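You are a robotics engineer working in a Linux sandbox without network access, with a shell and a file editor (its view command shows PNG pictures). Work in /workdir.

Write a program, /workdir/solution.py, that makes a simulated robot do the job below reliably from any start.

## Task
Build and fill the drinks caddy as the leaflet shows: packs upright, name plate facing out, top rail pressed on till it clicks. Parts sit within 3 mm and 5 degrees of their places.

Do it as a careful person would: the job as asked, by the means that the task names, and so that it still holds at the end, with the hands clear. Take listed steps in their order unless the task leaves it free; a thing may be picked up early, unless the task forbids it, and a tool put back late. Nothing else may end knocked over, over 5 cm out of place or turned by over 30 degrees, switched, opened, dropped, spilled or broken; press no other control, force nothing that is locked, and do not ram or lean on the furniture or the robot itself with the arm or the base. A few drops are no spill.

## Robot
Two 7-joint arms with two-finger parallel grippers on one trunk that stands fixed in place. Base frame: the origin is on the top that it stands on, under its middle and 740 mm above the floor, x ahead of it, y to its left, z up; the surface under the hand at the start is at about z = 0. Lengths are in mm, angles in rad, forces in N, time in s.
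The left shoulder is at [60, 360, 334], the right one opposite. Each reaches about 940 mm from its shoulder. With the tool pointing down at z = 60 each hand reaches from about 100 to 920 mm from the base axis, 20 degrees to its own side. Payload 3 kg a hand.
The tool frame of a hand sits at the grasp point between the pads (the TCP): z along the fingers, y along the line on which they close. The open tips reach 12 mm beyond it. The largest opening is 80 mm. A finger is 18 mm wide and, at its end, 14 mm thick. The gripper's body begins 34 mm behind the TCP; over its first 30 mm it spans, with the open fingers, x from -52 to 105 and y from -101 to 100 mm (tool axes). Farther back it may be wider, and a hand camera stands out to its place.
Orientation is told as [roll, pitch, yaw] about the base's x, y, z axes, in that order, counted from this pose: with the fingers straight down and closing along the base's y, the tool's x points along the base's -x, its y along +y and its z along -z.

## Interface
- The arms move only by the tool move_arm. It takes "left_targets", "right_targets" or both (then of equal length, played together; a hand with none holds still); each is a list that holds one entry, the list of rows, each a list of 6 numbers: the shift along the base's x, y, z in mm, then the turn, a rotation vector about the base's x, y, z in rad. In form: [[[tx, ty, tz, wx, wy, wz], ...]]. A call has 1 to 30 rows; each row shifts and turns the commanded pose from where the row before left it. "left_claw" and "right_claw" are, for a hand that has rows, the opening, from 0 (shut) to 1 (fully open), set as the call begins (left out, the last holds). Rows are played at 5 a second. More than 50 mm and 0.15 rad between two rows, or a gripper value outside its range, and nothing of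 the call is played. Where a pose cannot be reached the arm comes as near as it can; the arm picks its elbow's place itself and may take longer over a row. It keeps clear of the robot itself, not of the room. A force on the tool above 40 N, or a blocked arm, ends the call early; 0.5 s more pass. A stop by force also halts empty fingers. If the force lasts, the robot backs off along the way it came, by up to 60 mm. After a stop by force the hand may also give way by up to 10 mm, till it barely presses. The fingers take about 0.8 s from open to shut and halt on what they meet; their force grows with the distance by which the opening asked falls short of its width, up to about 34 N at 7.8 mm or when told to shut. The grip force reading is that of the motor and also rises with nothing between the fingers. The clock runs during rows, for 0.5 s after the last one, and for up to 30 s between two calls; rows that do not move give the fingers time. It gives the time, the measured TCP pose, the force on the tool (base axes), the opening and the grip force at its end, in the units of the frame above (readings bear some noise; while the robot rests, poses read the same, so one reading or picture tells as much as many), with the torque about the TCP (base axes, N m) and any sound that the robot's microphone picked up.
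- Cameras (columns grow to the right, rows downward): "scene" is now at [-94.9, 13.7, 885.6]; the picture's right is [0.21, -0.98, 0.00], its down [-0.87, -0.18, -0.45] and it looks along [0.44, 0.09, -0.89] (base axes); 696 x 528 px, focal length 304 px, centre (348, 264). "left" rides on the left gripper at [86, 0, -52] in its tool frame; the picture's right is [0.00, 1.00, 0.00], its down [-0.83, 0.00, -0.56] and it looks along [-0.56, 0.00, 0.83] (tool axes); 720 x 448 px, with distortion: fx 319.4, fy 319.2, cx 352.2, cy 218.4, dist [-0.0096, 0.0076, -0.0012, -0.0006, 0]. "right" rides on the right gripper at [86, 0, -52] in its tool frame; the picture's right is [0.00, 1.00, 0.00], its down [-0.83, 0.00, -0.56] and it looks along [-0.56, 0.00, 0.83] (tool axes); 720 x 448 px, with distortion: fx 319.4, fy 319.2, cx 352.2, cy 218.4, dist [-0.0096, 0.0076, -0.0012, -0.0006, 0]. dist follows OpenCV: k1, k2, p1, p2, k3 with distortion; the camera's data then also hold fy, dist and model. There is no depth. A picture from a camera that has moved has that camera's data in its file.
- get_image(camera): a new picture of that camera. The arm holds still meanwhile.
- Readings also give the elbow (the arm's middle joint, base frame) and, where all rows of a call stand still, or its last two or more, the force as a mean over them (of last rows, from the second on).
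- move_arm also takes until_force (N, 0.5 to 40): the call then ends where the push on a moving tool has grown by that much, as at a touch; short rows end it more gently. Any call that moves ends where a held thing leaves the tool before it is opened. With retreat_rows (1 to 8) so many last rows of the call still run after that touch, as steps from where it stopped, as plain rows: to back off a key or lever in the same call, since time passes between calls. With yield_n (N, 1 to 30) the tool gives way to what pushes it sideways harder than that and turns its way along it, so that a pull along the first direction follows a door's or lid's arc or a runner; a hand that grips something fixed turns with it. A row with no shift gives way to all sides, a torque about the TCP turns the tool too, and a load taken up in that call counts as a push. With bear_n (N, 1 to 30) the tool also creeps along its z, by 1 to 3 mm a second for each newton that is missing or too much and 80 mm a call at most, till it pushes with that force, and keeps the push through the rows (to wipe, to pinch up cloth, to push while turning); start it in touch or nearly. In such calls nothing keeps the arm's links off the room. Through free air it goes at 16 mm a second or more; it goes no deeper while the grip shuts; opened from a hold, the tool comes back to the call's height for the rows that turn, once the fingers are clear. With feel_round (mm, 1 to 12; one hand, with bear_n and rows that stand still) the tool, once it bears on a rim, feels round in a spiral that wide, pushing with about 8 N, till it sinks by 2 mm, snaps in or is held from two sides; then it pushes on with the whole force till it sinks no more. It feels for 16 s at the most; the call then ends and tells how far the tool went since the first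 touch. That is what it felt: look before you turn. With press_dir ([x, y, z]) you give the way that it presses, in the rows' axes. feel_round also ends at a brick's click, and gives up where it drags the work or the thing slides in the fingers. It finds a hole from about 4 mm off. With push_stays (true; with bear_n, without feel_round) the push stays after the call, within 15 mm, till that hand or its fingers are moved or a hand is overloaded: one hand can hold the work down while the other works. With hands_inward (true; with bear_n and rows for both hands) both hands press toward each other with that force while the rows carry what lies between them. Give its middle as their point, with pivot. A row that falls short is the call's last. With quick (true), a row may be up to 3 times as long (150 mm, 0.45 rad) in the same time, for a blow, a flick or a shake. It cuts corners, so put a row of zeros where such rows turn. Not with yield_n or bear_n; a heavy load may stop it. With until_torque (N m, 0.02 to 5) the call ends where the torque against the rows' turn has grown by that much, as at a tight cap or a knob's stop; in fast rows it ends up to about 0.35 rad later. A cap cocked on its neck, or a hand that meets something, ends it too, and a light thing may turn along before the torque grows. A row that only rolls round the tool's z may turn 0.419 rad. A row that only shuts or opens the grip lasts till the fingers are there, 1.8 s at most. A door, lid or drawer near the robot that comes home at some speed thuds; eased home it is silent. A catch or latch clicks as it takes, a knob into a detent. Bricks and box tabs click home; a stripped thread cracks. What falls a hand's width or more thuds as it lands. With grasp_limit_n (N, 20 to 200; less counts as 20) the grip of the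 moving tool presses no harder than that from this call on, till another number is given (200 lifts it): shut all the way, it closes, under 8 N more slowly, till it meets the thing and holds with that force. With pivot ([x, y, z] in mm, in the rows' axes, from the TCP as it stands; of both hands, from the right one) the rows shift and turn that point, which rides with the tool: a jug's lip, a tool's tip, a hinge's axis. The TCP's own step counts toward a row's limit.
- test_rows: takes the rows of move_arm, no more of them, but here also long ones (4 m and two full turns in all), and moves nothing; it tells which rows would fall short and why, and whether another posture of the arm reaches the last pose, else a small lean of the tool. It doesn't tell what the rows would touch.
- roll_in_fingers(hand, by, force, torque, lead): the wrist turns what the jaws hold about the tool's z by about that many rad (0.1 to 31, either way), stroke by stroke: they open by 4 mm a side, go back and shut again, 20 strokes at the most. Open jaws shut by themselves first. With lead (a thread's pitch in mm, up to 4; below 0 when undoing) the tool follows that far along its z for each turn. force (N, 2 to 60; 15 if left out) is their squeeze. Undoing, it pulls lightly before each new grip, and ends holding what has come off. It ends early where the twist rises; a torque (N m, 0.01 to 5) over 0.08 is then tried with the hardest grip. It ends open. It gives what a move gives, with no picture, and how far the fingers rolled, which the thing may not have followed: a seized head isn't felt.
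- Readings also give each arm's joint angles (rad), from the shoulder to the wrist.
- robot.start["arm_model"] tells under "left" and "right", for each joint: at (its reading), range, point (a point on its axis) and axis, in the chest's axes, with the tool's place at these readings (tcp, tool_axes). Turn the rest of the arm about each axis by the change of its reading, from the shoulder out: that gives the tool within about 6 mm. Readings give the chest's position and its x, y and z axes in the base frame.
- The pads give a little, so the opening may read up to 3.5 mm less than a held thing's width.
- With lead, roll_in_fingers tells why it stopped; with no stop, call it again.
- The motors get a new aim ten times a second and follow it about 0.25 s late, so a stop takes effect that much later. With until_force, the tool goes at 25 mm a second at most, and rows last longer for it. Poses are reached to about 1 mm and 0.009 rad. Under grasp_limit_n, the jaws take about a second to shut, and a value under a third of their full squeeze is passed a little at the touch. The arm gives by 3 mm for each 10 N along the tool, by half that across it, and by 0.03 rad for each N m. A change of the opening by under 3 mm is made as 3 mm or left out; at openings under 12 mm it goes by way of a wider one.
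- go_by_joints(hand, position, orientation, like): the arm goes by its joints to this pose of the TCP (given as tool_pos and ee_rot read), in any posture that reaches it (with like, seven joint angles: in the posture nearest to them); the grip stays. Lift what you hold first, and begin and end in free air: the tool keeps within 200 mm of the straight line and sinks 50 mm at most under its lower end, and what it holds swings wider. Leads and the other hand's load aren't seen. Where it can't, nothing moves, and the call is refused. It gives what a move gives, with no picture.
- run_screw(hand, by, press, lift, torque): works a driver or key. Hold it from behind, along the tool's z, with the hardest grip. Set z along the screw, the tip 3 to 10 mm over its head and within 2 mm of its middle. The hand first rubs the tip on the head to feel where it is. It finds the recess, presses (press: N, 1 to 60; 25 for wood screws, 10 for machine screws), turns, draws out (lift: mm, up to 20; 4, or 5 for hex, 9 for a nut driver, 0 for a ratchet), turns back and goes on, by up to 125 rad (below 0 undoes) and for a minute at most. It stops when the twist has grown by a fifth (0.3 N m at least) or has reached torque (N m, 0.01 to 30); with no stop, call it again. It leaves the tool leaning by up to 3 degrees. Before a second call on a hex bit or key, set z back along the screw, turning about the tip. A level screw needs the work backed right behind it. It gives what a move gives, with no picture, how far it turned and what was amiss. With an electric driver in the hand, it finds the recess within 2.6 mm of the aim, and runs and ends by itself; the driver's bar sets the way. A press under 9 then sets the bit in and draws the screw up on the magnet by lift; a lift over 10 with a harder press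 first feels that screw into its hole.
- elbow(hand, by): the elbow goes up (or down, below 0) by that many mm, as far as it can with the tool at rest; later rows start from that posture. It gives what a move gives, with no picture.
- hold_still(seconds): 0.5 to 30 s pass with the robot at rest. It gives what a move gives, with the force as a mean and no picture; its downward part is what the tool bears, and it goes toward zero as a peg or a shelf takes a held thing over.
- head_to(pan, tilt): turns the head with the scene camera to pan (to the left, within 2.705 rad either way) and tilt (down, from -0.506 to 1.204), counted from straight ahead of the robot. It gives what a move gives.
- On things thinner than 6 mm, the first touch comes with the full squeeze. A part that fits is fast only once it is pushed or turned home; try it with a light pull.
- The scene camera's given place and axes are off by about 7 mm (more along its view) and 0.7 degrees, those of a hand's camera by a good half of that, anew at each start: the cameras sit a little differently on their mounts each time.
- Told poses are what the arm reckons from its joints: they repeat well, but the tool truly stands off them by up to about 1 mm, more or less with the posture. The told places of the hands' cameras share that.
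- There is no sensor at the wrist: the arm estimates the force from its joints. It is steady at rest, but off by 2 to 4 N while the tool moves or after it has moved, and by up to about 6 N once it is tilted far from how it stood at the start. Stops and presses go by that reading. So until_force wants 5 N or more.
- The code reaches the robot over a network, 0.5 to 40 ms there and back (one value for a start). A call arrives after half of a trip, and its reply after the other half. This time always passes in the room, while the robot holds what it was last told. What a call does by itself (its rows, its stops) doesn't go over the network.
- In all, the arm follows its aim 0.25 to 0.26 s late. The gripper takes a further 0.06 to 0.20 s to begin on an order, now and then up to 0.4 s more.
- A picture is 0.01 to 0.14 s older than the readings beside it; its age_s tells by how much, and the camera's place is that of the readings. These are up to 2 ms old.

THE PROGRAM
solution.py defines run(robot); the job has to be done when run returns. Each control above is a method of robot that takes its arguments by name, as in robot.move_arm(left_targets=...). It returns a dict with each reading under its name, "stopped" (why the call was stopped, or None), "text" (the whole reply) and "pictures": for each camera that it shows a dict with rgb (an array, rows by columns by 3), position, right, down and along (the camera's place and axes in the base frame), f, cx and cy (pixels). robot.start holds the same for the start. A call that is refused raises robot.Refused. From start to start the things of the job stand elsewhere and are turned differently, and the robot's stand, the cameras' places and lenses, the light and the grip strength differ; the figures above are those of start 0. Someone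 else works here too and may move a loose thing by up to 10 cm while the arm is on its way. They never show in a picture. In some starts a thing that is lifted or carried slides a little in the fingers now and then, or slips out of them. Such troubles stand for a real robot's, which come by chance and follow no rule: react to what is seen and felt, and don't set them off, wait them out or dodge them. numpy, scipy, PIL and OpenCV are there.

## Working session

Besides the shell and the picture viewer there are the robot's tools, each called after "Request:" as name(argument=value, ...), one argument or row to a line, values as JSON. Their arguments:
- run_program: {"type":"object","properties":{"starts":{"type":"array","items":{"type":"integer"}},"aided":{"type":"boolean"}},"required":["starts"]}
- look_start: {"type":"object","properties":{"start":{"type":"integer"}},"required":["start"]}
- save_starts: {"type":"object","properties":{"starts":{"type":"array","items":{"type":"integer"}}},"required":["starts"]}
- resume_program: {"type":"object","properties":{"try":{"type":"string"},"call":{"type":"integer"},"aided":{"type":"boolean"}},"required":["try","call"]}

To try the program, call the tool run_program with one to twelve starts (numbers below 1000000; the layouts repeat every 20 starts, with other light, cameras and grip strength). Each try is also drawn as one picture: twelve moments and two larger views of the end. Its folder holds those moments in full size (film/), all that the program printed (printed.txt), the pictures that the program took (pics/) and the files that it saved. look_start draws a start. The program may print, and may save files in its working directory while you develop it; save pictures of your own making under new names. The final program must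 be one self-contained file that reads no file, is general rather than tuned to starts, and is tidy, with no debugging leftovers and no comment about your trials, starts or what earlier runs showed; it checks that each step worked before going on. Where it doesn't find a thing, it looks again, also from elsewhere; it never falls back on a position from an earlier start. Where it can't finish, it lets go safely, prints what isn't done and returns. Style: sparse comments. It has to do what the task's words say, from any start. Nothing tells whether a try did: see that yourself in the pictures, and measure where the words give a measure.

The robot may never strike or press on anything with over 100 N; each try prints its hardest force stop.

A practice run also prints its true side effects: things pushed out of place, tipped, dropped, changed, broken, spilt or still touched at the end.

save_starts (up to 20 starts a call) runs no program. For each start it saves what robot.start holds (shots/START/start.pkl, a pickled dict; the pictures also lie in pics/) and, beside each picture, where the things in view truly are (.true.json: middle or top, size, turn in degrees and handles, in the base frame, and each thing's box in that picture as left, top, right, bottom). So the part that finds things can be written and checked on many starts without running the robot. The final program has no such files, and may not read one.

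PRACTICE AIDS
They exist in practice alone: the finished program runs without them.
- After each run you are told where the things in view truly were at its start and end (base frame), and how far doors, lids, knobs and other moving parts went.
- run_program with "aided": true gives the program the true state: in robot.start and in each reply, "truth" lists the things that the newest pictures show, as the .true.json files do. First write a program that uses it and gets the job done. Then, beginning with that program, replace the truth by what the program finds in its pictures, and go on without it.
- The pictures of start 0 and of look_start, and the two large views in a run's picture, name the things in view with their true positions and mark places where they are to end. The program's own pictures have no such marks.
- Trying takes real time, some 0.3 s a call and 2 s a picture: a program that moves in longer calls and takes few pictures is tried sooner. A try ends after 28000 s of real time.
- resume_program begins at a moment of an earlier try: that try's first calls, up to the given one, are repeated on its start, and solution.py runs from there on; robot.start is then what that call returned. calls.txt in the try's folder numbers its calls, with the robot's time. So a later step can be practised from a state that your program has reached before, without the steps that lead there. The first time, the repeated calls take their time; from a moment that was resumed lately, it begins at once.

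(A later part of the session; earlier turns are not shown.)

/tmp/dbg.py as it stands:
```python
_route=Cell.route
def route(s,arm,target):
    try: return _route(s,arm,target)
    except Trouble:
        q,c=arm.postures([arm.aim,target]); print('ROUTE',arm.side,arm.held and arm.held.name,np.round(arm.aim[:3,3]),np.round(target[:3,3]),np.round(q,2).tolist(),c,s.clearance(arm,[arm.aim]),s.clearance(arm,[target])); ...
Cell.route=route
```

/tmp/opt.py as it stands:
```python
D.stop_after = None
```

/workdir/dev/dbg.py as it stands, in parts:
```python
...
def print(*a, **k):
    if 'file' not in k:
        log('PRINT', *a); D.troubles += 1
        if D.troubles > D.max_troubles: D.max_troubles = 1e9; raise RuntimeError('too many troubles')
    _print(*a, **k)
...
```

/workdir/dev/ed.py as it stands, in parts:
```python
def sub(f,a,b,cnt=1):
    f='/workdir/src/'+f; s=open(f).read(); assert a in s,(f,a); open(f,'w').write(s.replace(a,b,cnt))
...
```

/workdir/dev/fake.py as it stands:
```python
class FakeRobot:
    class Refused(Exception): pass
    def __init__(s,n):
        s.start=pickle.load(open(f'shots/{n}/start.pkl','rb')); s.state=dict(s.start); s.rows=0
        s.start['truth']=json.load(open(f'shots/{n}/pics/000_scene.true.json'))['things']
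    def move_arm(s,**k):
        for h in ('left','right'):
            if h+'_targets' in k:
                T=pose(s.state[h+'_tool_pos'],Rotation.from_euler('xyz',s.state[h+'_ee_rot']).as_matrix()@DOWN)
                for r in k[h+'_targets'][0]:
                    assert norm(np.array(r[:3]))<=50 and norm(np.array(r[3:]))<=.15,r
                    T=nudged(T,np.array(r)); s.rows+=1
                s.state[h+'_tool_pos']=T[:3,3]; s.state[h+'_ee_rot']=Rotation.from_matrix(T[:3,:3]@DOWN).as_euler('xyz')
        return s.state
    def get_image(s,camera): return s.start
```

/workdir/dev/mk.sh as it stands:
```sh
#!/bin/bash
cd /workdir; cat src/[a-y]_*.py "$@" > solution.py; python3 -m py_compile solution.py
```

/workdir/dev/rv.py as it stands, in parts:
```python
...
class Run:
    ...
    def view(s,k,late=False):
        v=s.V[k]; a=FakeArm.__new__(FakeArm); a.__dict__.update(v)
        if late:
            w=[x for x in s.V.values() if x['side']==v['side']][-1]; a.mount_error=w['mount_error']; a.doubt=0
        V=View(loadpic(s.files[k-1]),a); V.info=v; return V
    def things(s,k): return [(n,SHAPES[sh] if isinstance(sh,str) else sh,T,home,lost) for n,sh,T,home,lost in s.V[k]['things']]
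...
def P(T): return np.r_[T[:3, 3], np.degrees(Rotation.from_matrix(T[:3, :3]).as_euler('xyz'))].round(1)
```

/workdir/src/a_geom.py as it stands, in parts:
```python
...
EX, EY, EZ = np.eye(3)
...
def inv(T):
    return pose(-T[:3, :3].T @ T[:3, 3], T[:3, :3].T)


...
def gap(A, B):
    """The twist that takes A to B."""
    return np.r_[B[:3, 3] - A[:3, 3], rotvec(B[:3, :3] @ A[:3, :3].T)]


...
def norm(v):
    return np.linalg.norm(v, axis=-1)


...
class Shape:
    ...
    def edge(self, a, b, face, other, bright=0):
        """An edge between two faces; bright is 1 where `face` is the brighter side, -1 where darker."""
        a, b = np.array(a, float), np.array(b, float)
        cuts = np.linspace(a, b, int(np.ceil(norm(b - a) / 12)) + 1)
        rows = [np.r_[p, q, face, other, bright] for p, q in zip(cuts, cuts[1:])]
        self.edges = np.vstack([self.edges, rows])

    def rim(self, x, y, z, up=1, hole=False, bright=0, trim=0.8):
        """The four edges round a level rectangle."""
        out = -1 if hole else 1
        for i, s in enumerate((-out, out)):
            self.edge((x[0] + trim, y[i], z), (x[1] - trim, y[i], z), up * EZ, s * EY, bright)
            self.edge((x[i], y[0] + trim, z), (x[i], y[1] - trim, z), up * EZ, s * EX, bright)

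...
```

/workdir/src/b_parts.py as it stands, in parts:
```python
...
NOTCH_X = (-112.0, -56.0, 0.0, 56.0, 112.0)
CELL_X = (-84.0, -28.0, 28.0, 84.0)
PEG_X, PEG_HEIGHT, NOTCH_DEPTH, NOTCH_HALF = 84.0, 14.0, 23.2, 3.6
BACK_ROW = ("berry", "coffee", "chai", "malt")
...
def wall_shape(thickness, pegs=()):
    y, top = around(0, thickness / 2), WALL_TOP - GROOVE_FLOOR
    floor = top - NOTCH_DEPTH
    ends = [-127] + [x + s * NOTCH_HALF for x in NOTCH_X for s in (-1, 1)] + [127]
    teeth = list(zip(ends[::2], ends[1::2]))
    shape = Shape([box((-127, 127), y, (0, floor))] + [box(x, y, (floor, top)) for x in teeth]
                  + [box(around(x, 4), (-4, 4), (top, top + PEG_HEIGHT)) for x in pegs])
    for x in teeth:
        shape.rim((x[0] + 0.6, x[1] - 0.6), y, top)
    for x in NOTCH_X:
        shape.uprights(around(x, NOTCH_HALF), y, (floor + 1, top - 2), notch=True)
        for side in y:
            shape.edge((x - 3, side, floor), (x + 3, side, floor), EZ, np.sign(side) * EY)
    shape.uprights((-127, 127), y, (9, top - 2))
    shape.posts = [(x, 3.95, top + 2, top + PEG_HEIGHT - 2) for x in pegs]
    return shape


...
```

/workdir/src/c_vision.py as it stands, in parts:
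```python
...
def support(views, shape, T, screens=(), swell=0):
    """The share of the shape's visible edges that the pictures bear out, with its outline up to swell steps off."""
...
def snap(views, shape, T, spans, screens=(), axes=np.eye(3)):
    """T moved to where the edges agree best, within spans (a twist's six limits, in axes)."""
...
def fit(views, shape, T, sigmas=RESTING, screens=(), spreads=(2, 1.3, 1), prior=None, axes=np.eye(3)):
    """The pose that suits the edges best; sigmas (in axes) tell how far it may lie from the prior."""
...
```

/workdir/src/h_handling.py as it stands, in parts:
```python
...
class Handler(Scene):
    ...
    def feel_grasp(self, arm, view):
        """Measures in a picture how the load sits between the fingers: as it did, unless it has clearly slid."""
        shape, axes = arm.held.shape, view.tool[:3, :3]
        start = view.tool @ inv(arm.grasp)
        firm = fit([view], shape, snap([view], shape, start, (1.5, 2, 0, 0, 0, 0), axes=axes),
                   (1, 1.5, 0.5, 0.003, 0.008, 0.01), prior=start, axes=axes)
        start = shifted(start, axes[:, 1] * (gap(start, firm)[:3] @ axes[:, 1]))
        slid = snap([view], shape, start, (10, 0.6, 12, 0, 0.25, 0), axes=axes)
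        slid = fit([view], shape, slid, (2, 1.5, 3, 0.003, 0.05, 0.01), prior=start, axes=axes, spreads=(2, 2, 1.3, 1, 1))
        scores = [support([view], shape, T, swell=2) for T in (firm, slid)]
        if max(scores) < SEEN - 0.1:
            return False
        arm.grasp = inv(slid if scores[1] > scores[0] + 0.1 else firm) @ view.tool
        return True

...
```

```bash
cd /workdir && cat src/i_job.py; cat dev/md.sh; cat dev/dbg*.py 2>/dev/null | head -150; ls dev
```

```text
# ---------------------------------------------------------------- the job

# The heights at which a part that goes straight down changes between creeping and moving freely.
STRAIGHT_IN = {DIVIDER: (50, 43, 26, 19, 4, -3), PACK: (51, 43, 4, -3), RAIL: (18, 10)}
# The height under which a part has passed all that it can catch on.
LOOSE_AT = {PLATE: 4.5, SIDE: 4.5, MIDDLE: 4.5, DIVIDER: 14, PACK: 20, RAIL: 3}
GROOVE_DEPTH = BASE_TOP - GROOVE_FLOOR


def either_way(x, y, z, yaw=0.0):
    return [flat(x, y, z, yaw), flat(x, y, z, yaw + PI)]


class Job(Handler):
    def steps(self):
        """The leaflet's steps, each a list of jobs in free order: a name, a shape and the poses on the base that will do."""
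        def row(flavours, y):
            return [(name, PACK, either_way(x, y, BASE_TOP)) for name, x in zip(flavours, CELL_X)]

        return [[("name plate", PLATE, [flat(0, PLATE_Y, GROOVE_FLOOR)])],
                [("long side", SIDE, either_way(0, y, GROOVE_FLOOR)) for y in (-SIDE_Y, SIDE_Y)],
                [("middle wall", MIDDLE, either_way(0, 0, GROOVE_FLOOR))],
                [("divider", DIVIDER, either_way(x, 0, BASE_TOP, PI / 2)) for x in NOTCH_X],
                row(BACK_ROW, ROW_Y + 0.5), row(FRONT_ROW, -ROW_Y - 0.5),
                [("top rail", RAIL, either_way(0, 0, WALL_TOP))]]

    def goals(self, homes):
        return [self.base.T @ home for home in homes]

    def easiest(self, tasks):
        """The task, and the part for it, that has the least in its way."""
        best = np.inf, None, None
        for task in sorted(tasks, key=lambda task: norm(self.goals(task[2])[0][:3, 3] - self.arms["left"].shoulder)):
            for thing in self.loose(task[1]):
                if thing.name == task[0]:
                    grip, blocking = self.choose(thing, self.goals(task[2]))
                    hindrance = len(blocking) if grip else 9
                    if hindrance == 0:
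                        return task, thing
                    best = min(best, (hindrance, task, thing), key=lambda item: item[0])
        return best[1:]

    def work(self):
        self.todo = self.steps()
        self.survey()
        while self.todo:
            task, thing = self.easiest(self.todo[0])
            self.install(thing, task[2])
            self.todo[0] = [other for other in self.todo[0] if other is not task]
            self.todo = [step for step in self.todo if step]

    def install(self, thing, homes):
        grip = None
        for attempt in range(6):
            try:
                if not grip or grip.arm.held is not thing:
                    grip = self.get(thing, homes)
                home = min(homes, key=lambda home: norm(gap(self.base.T @ home, grip.goal)[3:]))
                return self.insert(grip.arm, home, attempt)
            except Trouble as trouble:
                print("%s: %s" % (thing.name, trouble))
        raise Trouble("the %s would not go in" % thing.name)

    def get(self, thing, homes):
        if thing.shape is PLATE:
            self.find_lost()
            self.face_plate(thing)
        for _ in range(4):
            grip = self.fetch(thing, lambda: self.goals(homes))
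            if grip:
                return grip
            if thing.shape is not PACK:
                break
            self.set_aside(thing)
        raise Trouble("no grip suits it")

    def aim(self, arm, home):
        """Hovers over the place and measures base and load in the same picture."""
        heights = AIMING_HEIGHTS[arm.held.shape]
        for height in heights:
            target = shifted(self.base.T @ home, EZ * height) @ arm.grasp
            if height == heights[0]:
                self.travel(arm, target)
            elif arm.follow(line(arm.aim, target, 5, 0.03), rest=2, until_force=10):
                self.withdraw(arm)
                raise Trouble("something is in its way")
            view = arm.look()
            if not self.feel_grasp(arm, view):
                print("%s: not clear to see between the fingers" % arm.held.name)
            if height != heights[0]:
                self.spot([view], self.base, 1.2)
            elif not self.spot([view], self.base):
                self.find_again(self.base)
                raise Trouble("the base has been moved")

    def align(self, arm, target, point, tolerance):
        """Brings a point of the load to where the target would put it. The joints stick, so each try comes from one side."""
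        outward = (target[:3, 3] - arm.shoulder) * (1, 1, 0)
        run_up = np.r_[2.5 * np.cross(EZ, outward) / norm(outward) + 7 * EZ, 0, 0, 0.02]
        step = gap(arm.aim, target)
        for _ in range(5):
            arm.rows([step + run_up, STILL, -run_up * (1, 1, 0.4, 1, 1, 1), -run_up * (0, 0, 0.6, 0, 0, 0), STILL])
            turn = gap(arm.T, target)[5]
            error = apply(target, point) - apply(arm.T, point)
            if norm(error[:2]) < tolerance and abs(turn) < tolerance / 70:
                break
            step = np.r_[error - np.cross(EZ * turn, arm.T[:3, :3] @ point), 0, 0, turn]

    def creep(self, arm, poses, force):
        """Goes on from where the tool is as the poses go on from the first, slowly where they lie close."""
        way = poses[:1] + [T for a, b in zip(poses, poses[1:]) for T in line(a, b, 5 if norm(gap(a, b)[:3]) > 14 else 1.8, 0.02)]
        return arm.rows([gap(a, b) for a, b in zip(way, way[1:])], until_force=force)

    def approach(self, arm, target, point, tolerance):
        above = shifted(target, EZ * 7)
        if arm.aim[2, 3] > above[2, 3] and arm.follow(line(arm.aim, above, 5, 0.03), until_force=10):
            self.withdraw(arm)
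            raise Trouble("something is in its way")
        self.align(arm, target, apply(inv(arm.grasp), point), tolerance)

    def height(self, arm, goal, point=(0, 0, 0)):
        return apply(inv(goal) @ arm.T @ inv(arm.grasp), point)[2]

    def tip_in(self, arm, goal):
        """Sets one end of a wall into its groove, pushes it to the groove's end and lowers the rest."""
        length = 2 * arm.held.shape.hi[0]
        lead = np.sign(arm.grasp[0, 3] + 30 * arm.grasp[0, 0])
        corner = EX * lead * length / 2

        def tipped(ahead, aside, z, rise):
            return goal @ pose(corner + (lead * ahead, aside, z), rot(EY * lead * rise / length)) @ pose(-corner) @ arm.grasp

        for aside in (0, 0.8, -0.8, 1.6, -1.6):
            self.approach(arm, tipped(-3, aside, GROOVE_DEPTH + 4, 11), corner, 0.35)
            self.creep(arm, [tipped(-3, aside, z, 11) for z in (GROOVE_DEPTH + 4, 4, -4)], 7)
            if self.height(arm, goal, corner) < GROOVE_DEPTH / 2:
                break
        else:
            return
        self.creep(arm, [tipped(ahead, 0, z, rise) for ahead, z, rise in
                         ((-3, 0, 11), (-2, 2.5, 11), (1.5, 2.5, 9), (2.2, 2.5, 6), (2.9, 2.5, 3), (3.2, 2, 0), (3.2, -4, 0))], 14)

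    def insert(self, arm, home, attempt):
        thing, shape = arm.held, arm.held.shape
        self.aim(arm, home)
        goal = self.base.T @ home
        if shape in STRAIGHT_IN:
            way = [shifted(goal, EZ * z) @ arm.grasp for z in STRAIGHT_IN[shape]]
            self.approach(arm, way[0], np.zeros(3), 0.8 if shape is PACK else 0.4)
            self.creep(arm, way, 12)
        else:
            self.tip_in(arm, goal)
        if shape is RAIL:
            self.press(arm, goal)
        high = self.height(arm, goal)
        if high > LOOSE_AT[shape]:
            arm.shift(EZ * (min(AIMING_HEIGHTS[shape][0], 70) - high), 10)
            raise Trouble("it stopped %.0f mm above its place" % high)
        self.let_go(arm, LET_GO_BY if shape is PACK else 6)
        self.check(arm, thing, home)

    def press(self, arm, goal):
        arm.shift(-EZ * (self.height(arm, goal) + 10), 1.2, until_force=35)

    def check(self, arm, thing, home):
        thing.T = self.base.T @ home
        views = [arm.look()] if thing.shape is PACK else self.glance(arm, thing)
        self.spot(views, self.base, 3)
        screens, goal = self.screens(thing), self.base.T @ home
        seated = fit(views, thing.shape, goal, (1.5, 1.5, 1, 0.02, 0.01, 0.02), screens, (3, 2, 1.3, 1))
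        other = fit(views, thing.shape, snap(views, thing.shape, goal, (3, 3, 8, 0, 0, 0), screens), ANYHOW, screens)
        score, doubt = (support(views, thing.shape, T, screens, 2) for T in (seated, other))
        if score < max(SEEN - 0.1, doubt - 0.15):
            thing.T, thing.lost = other, doubt < SEEN
            raise Trouble("it does not sit in its place")
        thing.home, thing.T = home, goal

    def finish(self):
        for arm in self.arms.values():
            try:
                if arm.side not in self.parked:
                    self.park(arm)
            except Trouble as trouble:
                print(trouble)


def run(robot):
    job = Job(robot)
    try:
        job.work()
    except Trouble as trouble:
        print("Not finished:", trouble)
    job.finish()
#!/bin/bash
# md.sh [stop_after|None] [state.pkl] [extra.py]
cd /workdir
echo "D.stop_after = ${1:-None}" > /tmp/opt.py
if [ -n "$2" ] && [ "$2" != "-" ]; then python3 -c "
import base64,zlib,sys
print('D.state = %r' % base64.b64encode(zlib.compress(open('$2','rb').read())).decode())" >> /tmp/opt.py; fi
dev/mk.sh dev/dbg.py /tmp/opt.py $3


# ======== debugging wrapper
import json, time, pickle, base64, zlib, traceback, io
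np.set_printoptions(precision=2, suppress=True, linewidth=200)
class D:
    calls = 0; t = 0; pics = 0; truth = {}; t0 = time.time(); n = 0; depth = 0; stop_after = None; state = None; overlays = True; troubles = 0; max_troubles = 5
_log = open('log.txt', 'w')
def log(*a):
    print('[%d %.0fs r%.0f]' % (D.calls, D.t, time.time() - D.t0), *a, file=_log, flush=True)
def P(T): return np.r_[T[:3, 3], np.degrees(Rotation.from_matrix(T[:3, :3]).as_euler('xyz'))].round(1) if T is not None else None
def G(A, B):
    g = gap(A, B); return np.r_[g[:3], np.degrees(g[3:])].round(2)
_print = print
def print(*a, **k):
    if 'file' not in k:
        log('PRINT', *a); D.troubles += 1
        if D.troubles > D.max_troubles: D.max_troubles = 1e9; raise RuntimeError('too many troubles')
    _print(*a, **k)
class Spy:
    def __init__(s, r): s._r = r; s.start = r.start; s.Refused = r.Refused
    def __getattr__(s, name):
        f = getattr(s._r, name)
        def g(*a, **k):
            rep = f(*a, **k); D.calls += 1; D.t = rep.get('time_s', D.t)
            if name == 'get_image':
                D.pics += 1; tr = rep.get('truth')
                if tr: D.truth = tr if isinstance(tr, list) else tr['things']
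            else:
                h = 'left' if 'left_targets' in k or k.get('hand') == 'left' else 'right'
                rows = k.get(h + '_targets', [[]])[0]
                extra = [l for l in rep['text'].split('\n') if not l.startswith(('left_', 'right_', 'time_s', 'chest', 'head pan', 'truth', 'stopped in', 'left joints', 'right joints'))]
                log('   ', name, h[0], len(rows), {a: (round(b, 2) if isinstance(b, float) else b) for a, b in k.items() if 'targets' not in a}, 'p', rep[h + '_tool_pos'], 'F', rep[h + '_force'], 'w', rep[h + '_width'], 'gf', rep[h + '_finger_force'], 'STOP %s' % rep['stopped'].replace('the force on the tool changed by as much as was asked', 'touch').split('; the commanded')[0][8:] if rep['stopped'] else '', ' | '.join(extra)[:300])
            return rep
        return g
def _draw(v, items, screens=()):
    sc = 1.5; im = (255 * (v.rgb / 255) ** 0.8).astype(np.uint8); im = cv2.resize(im, None, fx=sc, fy=sc, interpolation=cv2.INTER_CUBIC)
    for shape, T in items:
        E = Edges(v, shape, T, 4, screens)
        if not E.count: continue
        off, r = E.match(1.5); ed = shape.outline(apply(inv(T), v.camera[:3, 3]))
        for k, o, rr in zip(E.index, off, r):
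            uv = (v.project(apply(T, ed[k, :6].reshape(2, 3))) + .5) * sc - .5
            col = (0, 255, 0) if abs(o) < 0.7 and rr > .3 else (255, 255, 0) if abs(o) < 1.5 and rr > .3 else (255, 0, 0)
            m = uv.mean(0); uv = m + (uv - m) * 0.5
            cv2.line(im, tuple((uv[0] * 16).astype(int)), tuple((uv[1] * 16).astype(int)), col, 1, cv2.LINE_AA, 4)
    return np.ascontiguousarray(im[::-1, ::-1])
def overlay(tag, v, items, screens=()):
    if D.overlays: cv2.imwrite('o%03d_%s.jpg' % (getattr(v, 'pic', 0), tag.replace(' ', '')), _draw(v, items, screens)[..., ::-1], [1, 85])
def nearest(thing, T=None):
    T = thing.T if T is None else T
    if not D.truth: return ''
    c = apply(T, (thing.shape.lo + thing.shape.hi) / 2); t = min(D.truth, key=lambda t: norm(c - t['centre']))
    return 'truth %s %s d=%s yaw %s tilt %s' % (t['name'], t['centre'], (c - t['centre']).round(1), t.get('yaw'), t.get('tilt'))
SHAPES = {k: v for k, v in list(globals().items()) if isinstance(v, Shape)}
class Pk(pickle.Pickler):
    def persistent_id(s, o):
        if isinstance(o, Spy): return 'robot'
        if isinstance(o, Shape):
            for k, v in SHAPES.items():
                if v is o: return k
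        if isinstance(o, View): return 'view'
    def reducer_override(s, o):
        if isinstance(o, type) and globals().get(o.__name__) is o and o.__name__ in ('Job', 'Arm', 'Thing', 'Shape', 'Grip'): return eval, (o.__name__,)
        return NotImplemented
class Unpk(pickle.Unpickler):
    def persistent_load(s, k): return s.robot if k == 'robot' else None if k == 'view' else SHAPES[k]
    def find_class(s, m, n): return (lambda name: globals()[name]) if n == 'eval' else super().find_class(m, n)
def dump(o, name):
    b = io.BytesIO(); Pk(b).dump(o); open(name, 'wb').write(b.getvalue())
def wrapm(cls, name):
    def deco(f):
        if hasattr(cls, name):
            orig = getattr(cls, name); setattr(cls, name, lambda s, *a, **k: f(orig, s, *a, **k))
    return deco
@wrapm(Arm, 'rows')
def _(o, s, *a, **k):
    r = o(s, *a, **k); log('      lag', G(s.aim, s.T)); return r
_views = {}
@wrapm(Arm, 'look')
def _(o, s):
    v = o(s); v.pic = D.pics; D.last = v
    _views[v.pic] = dict(side=s.side, mount=s.mount, mount_error=s.mount_error, width=s.width, doubt=s.doubt, held=s.held and s.held.name, grasp=s.grasp, call=D.calls, truth=D.truth,
        things=[(t.name, [k for k, x in SHAPES.items() if x is t.shape][0], t.T, t.home, t.lost) for t in D.job.things])
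    return v
@wrapm(Job, 'spot')
def _(o, s, views, thing, *a, **k):
    before = thing.T; r = o(s, views, thing, *a, **k)
    log('spot', thing.name, 'pic', views[0].pic, r, 'sup %.2f' % support(views, s.looks_of(thing), thing.T, s.screens(thing)), P(thing.T), 'moved', G(before, thing.T), nearest(thing))
    overlay('spot_' + thing.name, views[0], [(s.looks_of(thing), thing.T)], s.screens(thing))
    return r
@wrapm(Job, 'feel_grasp')
def _(o, s, arm, view, *a, **k):
    before = arm.grasp; r = o(s, arm, view, *a, **k); T = view.tool @ inv(arm.grasp)
    log('grasp', arm.held.name, 'pic', view.pic, r, 'sup %.2f' % support([view], arm.held.shape, T), 'change in tool', G(inv(before), inv(arm.grasp)), 'at', P(T), nearest(arm.held, T))
    overlay('grasp_' + arm.held.name, view, [(arm.held.shape, T)])
    return r
@wrapm(Job, 'take')
def _(o, s, thing, grip, *a, **k):
    log('TAKE', thing.name, grip.arm.side, P(thing.T), 'grasp', P(grip.grasp), 'goal', P(grip.goal)); r = o(s, thing, grip, *a, **k); log('taken', r); return r
@wrapm(Job, 'let_go')
def _(o, s, arm, *a, **k):
    if arm.held: log('let go', arm.held.name, 'on base', P(inv(s.base.T) @ arm.T @ inv(arm.grasp)))
    return o(s, arm, *a, **k)
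@wrapm(Job, 'align')
def _(o, s, arm, target, *a, **k):
    log('align from', G(arm.T, target)); r = o(s, arm, target, *a, **k); log('align to', G(arm.T, target)); return r
@wrapm(Job, 'creep')
def _(o, s, arm, *a, **k):
    r = o(s, arm, *a, **k); log('crept to', P(inv(s.base.T) @ arm.T @ inv(arm.grasp))); return r
@wrapm(Job, 'check')
def _(o, s, arm, thing, home):
    try: o(s, arm, thing, home)
    finally: log('CHECKED', thing.name, thing.home is not None, nearest(thing)); overlay('check_' + thing.name, D.last, [(thing.shape, thing.T)], s.screens(thing))
@wrapm(Job, 'survey')
def _(o, s):
    o(s)
    for t in s.things: log('found', t.name, P(t.T))
    for a in s.arms.values(): log('mount', a.side, G(np.eye(4), a.mount_error))
@wrapm(Job, 'easiest')
def _(o, s, *a):
    D.n += 1; dump(s, 'state_%04d.pkl' % D.calls); dump(_views, 'views.pkl')
    if D.stop_after is not None and D.n > D.stop_after: raise Trouble('debug stop')
    r = o(s, *a); log('=== INSTALL', r[1].name); return r
@wrapm(Job, '__init__')
def _(o, s, robot):
    D.job = s
    if D.state:
        u = Unpk(io.BytesIO(zlib.decompress(base64.b64decode(D.state)))); u.robot = robot; old = u.load(); s.__dict__.update(old.__dict__)
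        s.survey = lambda: None; todo = s.todo; s.steps = lambda: todo
        type(s).survey = lambda s: None; type(s).steps = lambda s: todo; del s.survey, s.steps
    else: o(s, robot)
_run = run
def run(robot):
    try: _run(Spy(robot))
    except Exception:
        log(traceback.format_exc()); _print(traceback.format_exc()[-600:])
    dump(_views, 'views.pkl'); log('END')
cal0.py
dbg.py
dry.py
dry0.py
ds.py
dv.py
ed.py
fake.py
k1.py
kin0.py
m1.py
m2.py
m3.py
m4.py
md.sh
metro.py
mk.sh
mont.py
mot0.py
mot1.py
om.py
probe.py
r.sh
run_survey.py
rv.py
t1.py
t2.py
t3.py
t4.py
t5.py
t6.py
t7.py
t8.py
t9.py
vis0.py
```

```bash
cd /workdir && cat dev/rv.py dev/r.sh dev/ed.py dev/mk.sh; grep -n "grasp \|spot \|CHECKED\|PRINT" runs/011_start24/log.txt | cut -c1-220
```

```text
import io
SHAPES={k:v for k,v in list(globals().items()) if isinstance(v,Shape)}
class Unpk(pickle.Unpickler):
    def persistent_load(s,k): return None if k in('robot','view') else SHAPES[k]
    def find_class(s,m,n): return (lambda name: globals()[name]) if n=='eval' else super().find_class(m,n)
class Run:
    def __init__(s,d):
        s.d=d; s.V=Unpk(open(d+'/views.pkl','rb')).load(); s.files=[f for f in sorted(glob.glob(d+'/pics/*_[lr]*.png'),key=lambda f:int(os.path.basename(f).split('_')[0])) if '/000_' not in f]
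    def view(s,k,late=False):
        v=s.V[k]; a=FakeArm.__new__(FakeArm); a.__dict__.update(v)
        if late:
            w=[x for x in s.V.values() if x['side']==v['side']][-1]; a.mount_error=w['mount_error']; a.doubt=0
        V=View(loadpic(s.files[k-1]),a); V.info=v; return V
    def things(s,k): return [(n,SHAPES[sh] if isinstance(sh,str) else sh,T,home,lost) for n,sh,T,home,lost in s.V[k]['things']]
    def truth(s,k,name): return [t for t in s.V[k]['truth'] if name in t['name']]
def P(T): return np.r_[T[:3, 3], np.degrees(Rotation.from_matrix(T[:3, :3]).as_euler('xyz'))].round(1)
#!/bin/bash
cd /workdir; cat src/[a-y]_*.py dev/dv.py "$@" > /tmp/_r$$.py; python3 /tmp/_r$$.py; rm /tmp/_r$$.py
def sub(f,a,b,cnt=1):
    f='/workdir/src/'+f; s=open(f).read(); assert a in s,(f,a); open(f,'w').write(s.replace(a,b,cnt))
def between(f,a,b,new):
    f='/workdir/src/'+f; s=open(f).read(); i=s.index(a); j=s.index(b,i+1) if b else len(s); open(f,'w').write(s[:i]+new+s[j:])
#!/bin/bash
cd /workdir; cat src/[a-y]_*.py "$@" > solution.py; python3 -m py_compile solution.py
50:[48 108s r166] spot name plate pic 22 True sup 0.72 [ 318.7 -193.9   10.6    0.1    0.    90.1] moved [-0.05 -0.1  -0.01  0.   -0.04  0.1 ] truth name plate [318.0, -195.0, 27.0] d=[0.7 1.1 0.6] yaw -90.0 tilt 0
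51:[48 108s r167] TAKE coffee right [ 427.7 -145.     9.9   -0.1   -0.1    1.8] grasp [  0.    0.   74.  180.   11.5  -0. ] goal [ 462.7 -313.7    0.     0.     0.     0. ]
53:[50 115s r175] spot coffee pic 23 True sup 0.83 [ 427.2 -145.    10.    -0.1   -0.1    2.2] moved [-0.42  0.01  0.07  0.08 -0.01  0.43] truth coffee drink pack [427.0, -146.0, 51.0] d=[0.2 1.1 0. ] yaw 2.0 tilt 0
59:[55 123s r189] grasp coffee pic 24 True sup 0.67 change in tool [-0.83  1.22 -1.57  0.01  2.96 -0.13] at [ 463.9 -313.    26.3    0.1   -3.1    0.2] truth coffee drink pack [463.0, -314.0, 66.0] d=[-1.3  0.9  1.2] yaw
64:[59 128s r197] spot coffee pic 25 True sup 0.86 [ 463.  -312.7   -0.1   -0.    -0.1   -1.3] moved [ 0.2   1.21 -0.14 -0.04 -0.11 -1.32] truth coffee drink pack [463.0, -314.0, 41.0] d=[-0.   1.4 -0.1] yaw -1.0 tilt 0
65:[59 128s r198] TAKE cocoa right [ 365.6 -156.8   10.2   -0.     0.1  149.4] grasp [  0.    0.   74.  180.  -11.5  -0. ] goal [ 562.6 -258.7    0.     0.     0.   180. ]
68:[62 137s r210] spot cocoa pic 26 True sup 0.80 [ 366.  -157.1    9.8   -0.     0.1  148.9] moved [ 0.39 -0.26 -0.4   0.02  0.03 -0.5 ] truth cocoa drink pack [365.0, -158.0, 51.0] d=[ 1.   0.9 -0.2] yaw 149.0 tilt 0
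74:[67 145s r228] grasp cocoa pic 27 True sup 0.72 change in tool [-2.21  0.66  1.98  0.07  1.15  0.13] at [ 564.1 -257.2   23.5    0.1   -1.1  179.8] truth cocoa drink pack [562.0, -259.0, 67.0] d=[ 2.9  1.8 -2.5] yaw -
79:[71 151s r238] spot cocoa pic 28 True sup 0.84 [ 562.1 -258.8   -0.6    0.    -0.  -179.3] moved [-0.92 -0.46 -0.56 -0.05  0.02  0.72] truth cocoa drink pack [561.0, -260.0, 41.0] d=[ 1.1  1.3 -0.6] yaw -179.0 tilt 0
80:[71 151s r238] TAKE name plate right [ 318.7 -193.9   10.6   -0.1   -0.   -89.9] grasp [-20.    0.   27.  180.  -11.5  -0. ] goal [376.4 220.3   9.8   0.1  -0.  129.8]
82:[73 155s r244] spot name plate pic 29 True sup 0.80 [ 318.5 -193.3   10.6   -0.1   -0.   -90. ] moved [-0.11  0.53 -0.03 -0.01  0.   -0.08] truth name plate [318.0, -195.0, 27.0] d=[0.6 1.7 0.6] yaw -90.0 tilt 0
88:[78 165s r266] grasp name plate pic 30 True sup 0.77 change in tool [ 0.99  1.12  0.05  0.03 -0.08 -0.05] at [375.8 223.2 139.8   0.3   0.1 130. ] truth name plate [375.0, 222.0, 156.0] d=[0.9 1.2 0.8] yaw 130.0 tilt 
89:[78 165s r266] spot base pic 30 True sup 0.72 [329.7 180.8  -0.1   0.    0.  129.7] moved [ 0.2  -0.42 -0.02  0.04 -0.07 -0.08] truth caddy base [329.0, 180.0, 9.0] d=[ 0.7  0.8 -0.1] yaw 130.0 tilt 0
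91:[80 171s r278] grasp name plate pic 31 True sup 0.83 change in tool [ 0.13  0.08 -0.06 -0.03 -0.05  0.09] at [376.2 220.7  27.7  -0.1   0.2 129.4] truth name plate [376.0, 219.0, 44.0] d=[0.1 1.7 0.7] yaw 130.0 tilt 0
92:[80 171s r278] spot base pic 31 True sup 0.70 [329.6 181.2  -0.4   0.    0.  129.7] moved [-0.04  0.38 -0.3   0.    0.    0.04] truth caddy base [329.0, 180.0, 9.0] d=[ 0.6  1.2 -0.4] yaw 130.0 tilt 0
103:[86 183s r300] spot base pic 32 True sup 0.73 [330.1 181.7  -0.5   0.    0.  130. ] moved [ 0.48  0.47 -0.06  0.    0.    0.26] truth caddy base [328.0, 181.0, 9.0] d=[ 2.1  0.7 -0.5] yaw 130.0 tilt 0
104:[86 183s r301] CHECKED name plate True truth name plate [375.0, 221.0, 27.0] d=[ 1.9 -0.1 -0.5] yaw 130.0 tilt 0
106:[86 183s r301] TAKE long side left [302.6 484.8   9.5  -0.   -0.   90.1] grasp [ 28.    0.   46.  180.   11.5  -0. ] goal [298.7 155.3   9.5   0.    0.  -50. ]
109:[89 194s r315] spot long side pic 33 True sup 0.72 [303.  485.4  10.   -0.   -0.1  90.1] moved [ 0.32  0.6   0.54  0.07 -0.04  0.04] truth long side [303.0, 485.0, 37.0] d=[-0.   0.3  0. ] yaw -90.0 tilt 0
115:[94 204s r335] grasp long side pic 34 True sup 0.69 change in tool [ 0.   -0.03 -0.03  0.08  0.15 -0.11] at [297.4 154.9 139.4   0.2  -0.1 -50. ] truth long side [297.0, 155.0, 166.0] d=[ 0.3 -0.1  0.4] yaw 130.0 til
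116:[94 204s r335] spot base pic 34 True sup 0.81 [327.1 182.   -0.6   0.    0.  130. ] moved [-3.04  0.33 -0.14  0.    0.    0.05] truth caddy base [328.0, 181.0, 9.0] d=[-0.9  1.  -0.6] yaw 130.0 tilt 0
118:[96 210s r346] grasp long side pic 35 True sup 0.67 change in tool [-0.39 -0.07  0.11  0.    0.13  0.06] at [294.8 155.1  26.8  -0.2   0.  -50.1] truth long side [295.0, 155.0, 53.0] d=[-0.1  0.2  0.8] yaw 130.0 tilt
119:[96 210s r346] spot base pic 35 True sup 0.79 [327.4 181.9  -0.7   0.    0.  130.1] moved [ 0.29 -0.14 -0.05  0.    0.    0.04] truth caddy base [328.0, 181.0, 9.0] d=[-0.6  0.9 -0.7] yaw 130.0 tilt 0
132:[104 222s r368] spot base pic 36 True sup 0.78 [326.  183.6  -0.8   0.    0.  130. ] moved [-1.35  1.7  -0.1   0.    0.   -0.1 ] truth caddy base [328.0, 181.0, 9.0] d=[-2.   2.6 -0.8] yaw 130.0 tilt 0
133:[104 222s r368] CHECKED long side True truth long side [297.0, 154.0, 37.0] d=[-2.4  3.2 -0.8] yaw 130.0 tilt 0
135:[104 222s r368] TAKE long side left [237.4 484.9   9.5  -0.    0.1  90.1] grasp [ 84.    0.   46.  180.  -21.8 180. ] goal [357.4 209.9   9.2   0.    0.  -50. ]
138:[107 233s r381] spot long side pic 37 True sup 0.86 [237.6 485.8   9.   -0.1   0.1  90.1] moved [ 0.15  0.9  -0.43 -0.05 -0.04 -0.02] truth long side [238.0, 485.0, 37.0] d=[-0.4  0.9 -1. ] yaw -90.0 tilt 0
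144:[112 243s r402] grasp long side pic 38 True sup 0.73 change in tool [-0.43 -0.05 -0.26  0.02  0.02 -0.14] at [357.2 208.6 138.4  -0.1  -0.2 -49.7] truth long side [356.0, 209.0, 167.0] d=[ 1.1 -0.3 -1.6] yaw 130.0 ti
145:[112 243s r402] spot base pic 38 True sup 0.69 [328.8 181.1   0.4   0.    0.  130. ] moved [ 2.82 -2.51  1.23  0.    0.    0.05] truth caddy base [328.0, 181.0, 9.0] d=[0.8 0.1 0.4] yaw 130.0 tilt 0
147:[114 249s r414] grasp long side pic 39 True sup 0.80 change in tool [-0.09 -0.05 -0.08  0.06 -0.01 -0.07] at [359.7 206.   25.7  -0.1  -0.2 -49.7] truth long side [359.0, 207.0, 54.0] d=[ 0.6 -0.9 -1.3] yaw 130.0 til
148:[114 249s r414] spot base pic 39 True sup 0.67 [329.1 181.2   0.2   0.    0.  130.1] moved [ 0.22  0.09 -0.26  0.    0.    0.09] truth caddy base [328.0, 181.0, 9.0] d=[1.1 0.2 0.2] yaw 130.0 tilt 0
161:[122 262s r440] spot base pic 40 True sup 0.60 [328.2 180.5   0.2   0.    0.  130.2] moved [-0.89 -0.7   0.    0.    0.    0.08] truth caddy base [328.0, 181.0, 9.0] d=[ 0.2 -0.5  0.2] yaw 130.0 tilt 0
162:[122 262s r440] CHECKED long side False truth long side [360.0, 207.0, 37.0] d=[ 1.1 -0.6 -0.6] yaw 130.0 tilt 0
163:[122 262s r440] PRINT long side: it does not sit in its place
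164:[122 262s r440] TAKE long side left [360.9 206.6   9.4  -0.    0.4 -50. ] grasp [ 84.    0.   46.  180.  -11.5 180. ] goal [359.5 206.9  10.2   0.    0.  -49.8]
166:[124 263s r444] spot long side pic 41 True sup 0.82 [359.8 207.8   9.6  -0.    0.4 -49.9] moved [-1.1   1.28  0.16  0.    0.02  0.04] truth long side [360.0, 207.0, 37.0] d=[-0.   0.7 -0.4] yaw 130.0 tilt 0
172:[129 270s r456] grasp long side pic 42 True sup 0.71 change in tool [-0.58 -0.03 -1.31 -0.01 -1.37 -0.18] at [359.8 205.5 141.4   0.2  -1.4 -49.5] truth long side [359.0, 206.0, 168.0] d=[0.3 0.  0.4] yaw 130.0 tilt 
173:[129 270s r456] spot base pic 42 True sup 0.62 [329.1 180.8   0.7   0.    0.  130. ] moved [ 0.93  0.38  0.48  0.    0.   -0.15] truth caddy base [328.0, 181.0, 9.0] d=[ 1.1 -0.2  0.7] yaw 130.0 tilt 0
175:[131 276s r469] grasp long side pic 43 True sup 0.85 change in tool [0.   0.04 0.36 0.03 0.06 0.19] at [359.6 205.6  26.8   0.   -0.3 -49.7] truth long side [359.0, 206.0, 54.0] d=[ 0.5 -0.3 -0.2] yaw 130.0 tilt 1
176:[131 276s r469] spot base pic 43 False sup 0.16 [329.1 180.8   0.7   0.    0.  130. ] moved [0. 0. 0. 0. 0. 0.] truth caddy base [328.0, 181.0, 9.0] d=[ 1.1 -0.2  0.7] yaw 130.0 tilt 0
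181:[139 293s r512] spot base pic 44 True sup 0.72 [328.3 181.    0.3   0.    0.  130.1] moved [-0.93 -1.92  0.33  0.    0.   -1.2 ] truth caddy base [328.0, 181.0, 9.0] d=[0.3 0.  0.3] yaw 130.0 tilt 0
182:[139 293s r512] spot base pic 44 True sup 0.61 [328.3 181.1   0.2   0.    0.  -49.9] moved [-0.92 -1.88  0.24  0.    0.   -1.15] truth caddy base [328.0, 181.0, 9.0] d=[0.3 0.1 0.2] yaw 130.0 tilt 0
183:[139 293s r512] spot base pic 44 False sup 0.21 [341.2 195.    0.    0.    0.  138.1] moved [0. 0. 0. 0. 0. 0.] truth caddy base [328.0, 181.0, 9.0] d=[13.2 14.   0. ] yaw 130.0 tilt 0
184:[139 293s r513] spot base pic 44 False sup 0.21 [341.2 195.    0.    0.    0.  -41.9] moved [0. 0. 0. 0. 0. 0.] truth caddy base [328.0, 181.0, 9.0] d=[13.2 14.   0. ] yaw 130.0 tilt 0
185:[139 293s r513] spot base pic 44 False sup 0.22 [267.2 129.    0.    0.    0.  129. ] moved [0. 0. 0. 0. 0. 0.] truth long side [297.0, 154.0, 37.0] d=[-29.8 -25.  -28. ] yaw 130.0 tilt 0
186:[139 293s r513] spot base pic 44 False sup 0.16 [267.2 129.    0.    0.    0.  -51. ] moved [0. 0. 0. 0. 0. 0.] truth long side [297.0, 154.0, 37.0] d=[-29.8 -25.  -28. ] yaw 130.0 tilt 0
187:[139 293s r513] spot base pic 44 False sup 0.27 [353.2 471.    0.    0.    0.   90.5] moved [0. 0. 0. 0. 0. 0.] truth thick middle wall [373.0, 485.0, 44.0] d=[-19.8 -14.  -35. ] yaw -90.0 tilt 0
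188:[139 293s r513] spot base pic 44 False sup 0.25 [353.2 471.    0.    0.    0.  -89.5] moved [0. 0. 0. 0. 0. 0.] truth thick middle wall [373.0, 485.0, 44.0] d=[-19.8 -14.  -35. ] yaw -90.0 tilt 0
189:[139 293s r513] PRINT long side: the base has been moved
191:[141 301s r531] grasp long side pic 48 True sup 0.81 change in tool [-0.05 -0.01  0.15 -0.02  0.04 -0.05] at [358.3 205.3 140.1  -0.2   0.  -49.7] truth long side [358.0, 206.0, 167.0] d=[ 0.4 -0.7  0.1] yaw 130.0 ti
192:[141 301s r531] spot base pic 48 True sup 0.64 [328.8 181.2   1.    0.    0.  130.1] moved [0.52 0.15 0.65 0.   0.   0.04] truth caddy base [328.0, 181.0, 9.0] d=[0.8 0.2 1. ] yaw 130.0 tilt 0
194:[143 306s r543] grasp long side pic 49 True sup 0.83 change in tool [0.   0.   0.07 0.03 0.02 0.07] at [358.9 206.1  27.6  -0.2   0.1 -49.8] truth long side [358.0, 206.0, 55.0] d=[ 1.   0.2 -0.4] yaw 130.0 tilt 1
195:[143 306s r544] spot base pic 49 False sup 0.15 [328.8 181.2   1.    0.    0.  130.1] moved [0. 0. 0. 0. 0. 0.] truth caddy base [328.0, 181.0, 9.0] d=[0.8 0.2 1. ] yaw 130.0 tilt 0
200:[151 324s r583] spot base pic 50 True sup 0.73 [328.2 181.    0.3   0.    0.  130.1] moved [-0.77 -2.32  0.32  0.    0.   -1.21] truth caddy base [328.0, 181.0, 9.0] d=[ 0.2 -0.   0.3] yaw 130.0 tilt 0
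201:[151 324s r583] spot base pic 50 True sup 0.62 [328.2 181.    0.2   0.    0.  -49.9] moved [-0.75 -2.29  0.18  0.    0.   -1.18] truth caddy base [328.0, 181.0, 9.0] d=[0.2 0.  0.2] yaw 130.0 tilt 0
202:[151 324s r583] spot base pic 50 False sup 0.21 [340.9 195.3   0.    0.    0.  138.1] moved [0. 0. 0. 0. 0. 0.] truth caddy base [328.0, 181.0, 9.0] d=[12.9 14.3  0. ] yaw 130.0 tilt 0
203:[151 324s r583] spot base pic 50 False sup 0.21 [340.9 195.3   0.    0.    0.  -41.9] moved [0. 0. 0. 0. 0. 0.] truth caddy base [328.0, 181.0, 9.0] d=[12.9 14.3  0. ] yaw 130.0 tilt 0
204:[151 324s r583] spot base pic 50 False sup 0.29 [346.9 471.3   0.    0.    0.   90.5] moved [0. 0. 0. 0. 0. 0.] truth thick middle wall [373.0, 485.0, 44.0] d=[-26.1 -13.7 -35. ] yaw -90.0 tilt 0
205:[151 324s r583] spot base pic 50 True sup 0.50 [343.5 477.6   0.1   0.    0.  -90. ] moved [-3.44  6.3   0.12  0.    0.   -0.54] truth thick middle wall [373.0, 485.0, 44.0] d=[-29.5  -7.4 -34.9] yaw -90.0 tilt 0
206:[151 324s r584] spot base pic 50 False sup 0.21 [268.9 129.3   0.    0.    0.  129. ] moved [0. 0. 0. 0. 0. 0.] truth long side [297.0, 154.0, 37.0] d=[-28.1 -24.7 -28. ] yaw 130.0 tilt 0
207:[151 324s r584] spot base pic 50 False sup 0.15 [268.9 129.3   0.    0.    0.  -51. ] moved [0. 0. 0. 0. 0. 0.] truth long side [297.0, 154.0, 37.0] d=[-28.1 -24.7 -28. ] yaw 130.0 tilt 0
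208:[151 324s r584] PRINT long side: the base has been moved
210:[153 332s r599] grasp long side pic 54 True sup 0.78 change in tool [-0.01 -0.01  0.   -0.02  0.01 -0.06] at [358.5 204.9 139.7   0.   -0.  -49.7] truth long side [358.0, 205.0, 167.0] d=[ 0.5 -0.1 -0.3] yaw 130.0 ti
211:[153 332s r599] spot base pic 54 True sup 0.66 [328.9 181.2   1.    0.    0.  130.1] moved [0.72 0.16 0.7  0.   0.   0.04] truth caddy base [328.0, 181.0, 9.0] d=[0.9 0.2 1. ] yaw 130.0 tilt 0
213:[155 337s r610] grasp long side pic 55 True sup 0.87 change in tool [0.02 0.02 0.41 0.03 0.08 0.07] at [358.8 205.6  27.1  -0.    0.  -49.8] truth long side [358.0, 206.0, 54.0] d=[ 0.8 -0.4  0.1] yaw 130.0 tilt 1
214:[155 337s r610] spot base pic 55 True sup 0.47 [329.2 181.2   0.6   0.    0.  130.1] moved [ 0.37  0.08 -0.43  0.    0.   -0.04] truth caddy base [328.0, 181.0, 9.0] d=[1.2 0.2 0.6] yaw 130.0 tilt 0
230:[166 353s r637] spot base pic 56 True sup 0.66 [329.  182.1   0.7   0.    0.  130.2] moved [-0.2   0.85  0.13  0.    0.    0.09] truth caddy base [328.0, 181.0, 9.0] d=[1.  1.1 0.7] yaw 130.0 tilt 0
231:[166 353s r637] CHECKED long side True truth long side [360.0, 207.0, 37.0] d=[0.4 1.5 0.7] yaw 130.0 tilt 0
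233:[166 353s r637] TAKE middle wall left [372.7 484.9   8.5   0.1  -0.   90.1] grasp [104.    0.   44.  180.  -11.5 180. ] goal [329.  182.1  10.7   0.    0.  -49.8]
235:[168 358s r643] spot middle wall pic 57 True sup 0.76 [372.4 486.3   8.6   0.1   0.   90.1] moved [-0.32  1.41  0.16 -0.03  0.   -0.02] truth thick middle wall [373.0, 485.0, 44.0] d=[-0.6  1.3 -1.4] yaw -90.0 tilt 0
241:[173 369s r665] grasp middle wall pic 58 True sup 0.42 change in tool [-1.44  0.57 -0.    0.01  0.21  0.13] at [328.8 179.  139.8  -0.2   0.2 -49.9] truth thick middle wall [328.0, 179.0, 177.0] d=[ 1.   0.  -3.2] ya
242:[173 369s r665] spot base pic 58 True sup 0.61 [329.1 182.1   1.3   0.    0.  130. ] moved [ 0.03 -0.01  0.55  0.    0.   -0.21] truth caddy base [328.0, 181.0, 9.0] d=[1.1 1.1 1.3] yaw 130.0 tilt 0
244:[175 375s r676] grasp middle wall pic 59 True sup 0.51 change in tool [-0.23  0.12  0.09  0.    0.01  0.09] at [326.4 178.6  26.6  -0.2  -0.1 -50.1] truth thick middle wall [325.0, 179.0, 63.0] d=[ 1.5 -0.3 -2.4] yaw
245:[175 375s r676] spot base pic 59 True sup 0.62 [329.2 182.2   1.5   0.    0.  130.1] moved [0.1  0.08 0.2  0.   0.   0.19] truth caddy base [328.0, 181.0, 9.0] d=[1.2 1.2 1.5] yaw 130.0 tilt 0
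259:[184 388s r704] spot base pic 60 True sup 0.55 [328.8 183.    1.9   0.    0.  130.2] moved [-0.35  0.83  0.46  0.    0.    0.07] truth caddy base [328.0, 181.0, 9.0] d=[0.8 2.  1.9] yaw 130.0 tilt 0
260:[184 388s r704] CHECKED middle wall True truth thick middle wall [329.0, 181.0, 44.0] d=[-0.2  2.   1.9] yaw 130.0 tilt 0
262:[184 388s r705] TAKE divider left [ 272.6 -193.6   10.4    0.    -0.    90. ] grasp [ 23.    0.   38.  180.  -21.8 180. ] goal [256.5 268.5  19.9   0.    0.   40.2]
264:[186 394s r712] spot divider pic 61 True sup 0.83 [ 272.3 -194.6   10.2    0.    -0.    89.8] moved [-0.24 -0.97 -0.17 -0.    0.01 -0.15] truth dark divider [272.0, -195.0, 33.0] d=[0.3 0.4 0.2] yaw 0.0 tilt 0
270:[191 405s r735] grasp divider pic 62 True sup 0.76 change in tool [-2.67  0.58  3.1  -0.01  0.74 -0.16] at [253.9 266.6  85.8   0.    0.6  40.7] truth dark divider [255.0, 267.0, 113.0] d=[-0.9 -0.2 -4.3] yaw -49.0 t
271:[191 405s r735] spot base pic 62 True sup 0.60 [329.3 181.5   0.4   0.    0.  130.4] moved [ 0.45 -1.47 -1.49  0.    0.    0.16] truth caddy base [328.0, 181.0, 9.0] d=[1.3 0.5 0.4] yaw 130.0 tilt 0
279:[195 414s r751] PRINT divider: it stopped 12 mm above its place
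281:[197 415s r755] grasp divider pic 63 True sup 0.79 change in tool [-0.2   0.1   0.2  -0.02 -0.02 -0.04] at [254.5 264.9  87.    0.1  -0.4  40.7] truth dark divider [255.0, 264.0, 115.0] d=[-0.6  0.8 -5. ] yaw -50.0 t
282:[197 415s r755] spot base pic 63 True sup 0.74 [329.  181.5   0.7   0.    0.  130.1] moved [-0.31  0.01  0.23  0.    0.   -0.23] truth caddy base [328.0, 181.0, 9.0] d=[1.  0.5 0.7] yaw 130.0 tilt 0
292:[203 426s r774] PRINT divider: it stopped 11 mm above its place
```

```bash
cd /workdir && cat > /tmp/e.py <<'EOF'
from ed import *
sub('b_parts.py','''    for x in teeth:
        shape.rim((x[0] + 0.6, x[1] - 0.6), y, top)
    for x in NOTCH_X:
''','''    for x in teeth:
        shape.rim(np.where(np.abs(x) < 127, x + np.array([BEVEL, -BEVEL]), x), y, top)
    for x in NOTCH_X:
        for s in (-1, 1):
            lip = x + s * NOTCH_HALF
            shape.edge((lip, y[0] + 0.8, top - BEVEL), (lip, y[1] - 0.8, top - BEVEL), (EZ - s * EX) / np.sqrt(2), -s * EX)
''')
sub('b_parts.py','PEG_X, PEG_HEIGHT, NOTCH_DEPTH, NOTCH_HALF = 84.0, 14.0, 23.2, 3.6','PEG_X, PEG_HEIGHT, NOTCH_DEPTH, NOTCH_HALF, BEVEL = 84.0, 14.0, 23.2, 3.6, 1.5')
sub('h_handling.py','''        arm.grasp = inv(slid if scores[1] > scores[0] + 0.1 else firm) @ view.tool
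''','''        change = gap(firm, slid)
        has_slid = scores[1] > scores[0] + 0.1 and (norm(change[:3]) > 2 or norm(change[3:]) > 0.02)
        arm.grasp = inv(slid if has_slid else firm) @ view.tool
''')
EOF
PYTHONPATH=dev python3 /tmp/e.py
cat > /tmp/t.py <<'EOF'
np.set_printoptions(precision=2,suppress=True,linewidth=200)
R=Run('runs/011_start24')
for b in (0.6,1.0,1.5,2.0,2.5):
    BEVEL=b
    M=wall_shape(16,(-PEG_X,PEG_X)); S=wall_shape(6)
    out=[]
    for k,name,shape in ((57,'middle wall',M),(33,'long side',S),(37,'long side',S),(41,'long side',S)):
        v=R.view(k,True)
        T=min([t[2] for t in R.things(k) if t[0]==name],key=lambda T:norm(T[:3,3]-v.tool[:3,3]))
        T=fit([v],shape,snap([v],shape,T,(4,4,2,0,0,0.02)),(3,3,2,0.003,0.003,0.02))
        out.append((round(support([v],shape,T,(),1),2),P(T)[:3].tolist()))
    for k in (58,59):
        v=R.view(k,True); T=v.tool@inv(v.info['grasp']); axes=v.tool[:3,:3]
        T=fit([v],M,snap([v],M,T,(2,2,2,0,0,0),axes=axes),(2,2,2,0.003,0.01,0.01),axes=axes)
        out.append((round(support([v],M,T,(),2),2),P(T)[:3].tolist()))
    print(b,out)
EOF
dev/r.sh dev/rv.py /tmp/t.py | sed 's/np.float64//g'
```

```text
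0.6 [((0.76), [372.4, 485.9, 9.2]), ((0.79), [303.1, 485.3, 10.3]), ((0.84), [237.6, 485.2, 9.4]), ((0.79), [360.2, 207.5, 10.0]), ((0.53), [328.4, 179.1, 140.9]), ((0.57), [326.8, 178.0, 27.0])]
1.0 [((0.75), [372.4, 485.8, 10.1]), ((0.82), [303.1, 486.0, 11.1]), ((0.81), [237.6, 485.3, 9.9]), ((0.8), [360.2, 207.5, 10.5]), ((0.7), [327.9, 178.9, 143.0]), ((0.74), [325.3, 178.6, 29.9])]
1.5 [((0.8), [372.4, 485.8, 10.2]), ((0.83), [303.1, 484.3, 10.3]), ((0.86), [237.6, 485.3, 10.4]), ((0.85), [360.4, 207.2, 10.6]), ((0.74), [328.2, 178.5, 142.8]), ((0.7), [325.3, 178.6, 29.9])]
2.0 [((0.74), [372.4, 486.0, 10.6]), ((0.8), [303.1, 484.4, 10.6]), ((0.81), [237.6, 485.3, 10.9]), ((0.81), [360.4, 207.2, 10.9]), ((0.72), [328.3, 178.4, 142.8]), ((0.52), [326.7, 177.8, 28.0])]
2.5 [((0.69), [372.4, 485.0, 9.8]), ((0.79), [303.1, 484.4, 11.1]), ((0.8), [237.6, 485.9, 8.6]), ((0.77), [361.0, 206.4, 10.8]), ((0.4), [327.4, 180.5, 140.5]), ((0.42), [326.9, 176.5, 26.7])]
```

```bash
cd /workdir && dev/md.sh None && N="(4,)" timeout 500 dev/r.sh dev/fake.py dev/dry.py 2>&1 | tail -5
```

```text
4 rows 2005 20s coc/L>0 cof/L(0.2,0.2)>0 nam(0.2,0.2)0 lon/L(0.4,0.4)0 lon/L(0.2,0.2)0 mid/L(0.2,0.2)x-1040 div/L(0.4,0.4)4 div/L(0.2,0.2)1 div(0.4,0.4)0 min>0 div(0.2,0.2)0 div(0.2,0.2)0 mal/L(0.4,0.4)0 cha/L(0.2,0.2)0 cof/L(0.2,0.2)0 lem/L(0.2,0.2)>0 ber/L(0.2,0.2)0 min/L(0.4,0.4)0 lem/L(0.2,0.2)0 coc/L(0.2,0.2)0 ora/L0 top/L(0.2,0.2)0
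```

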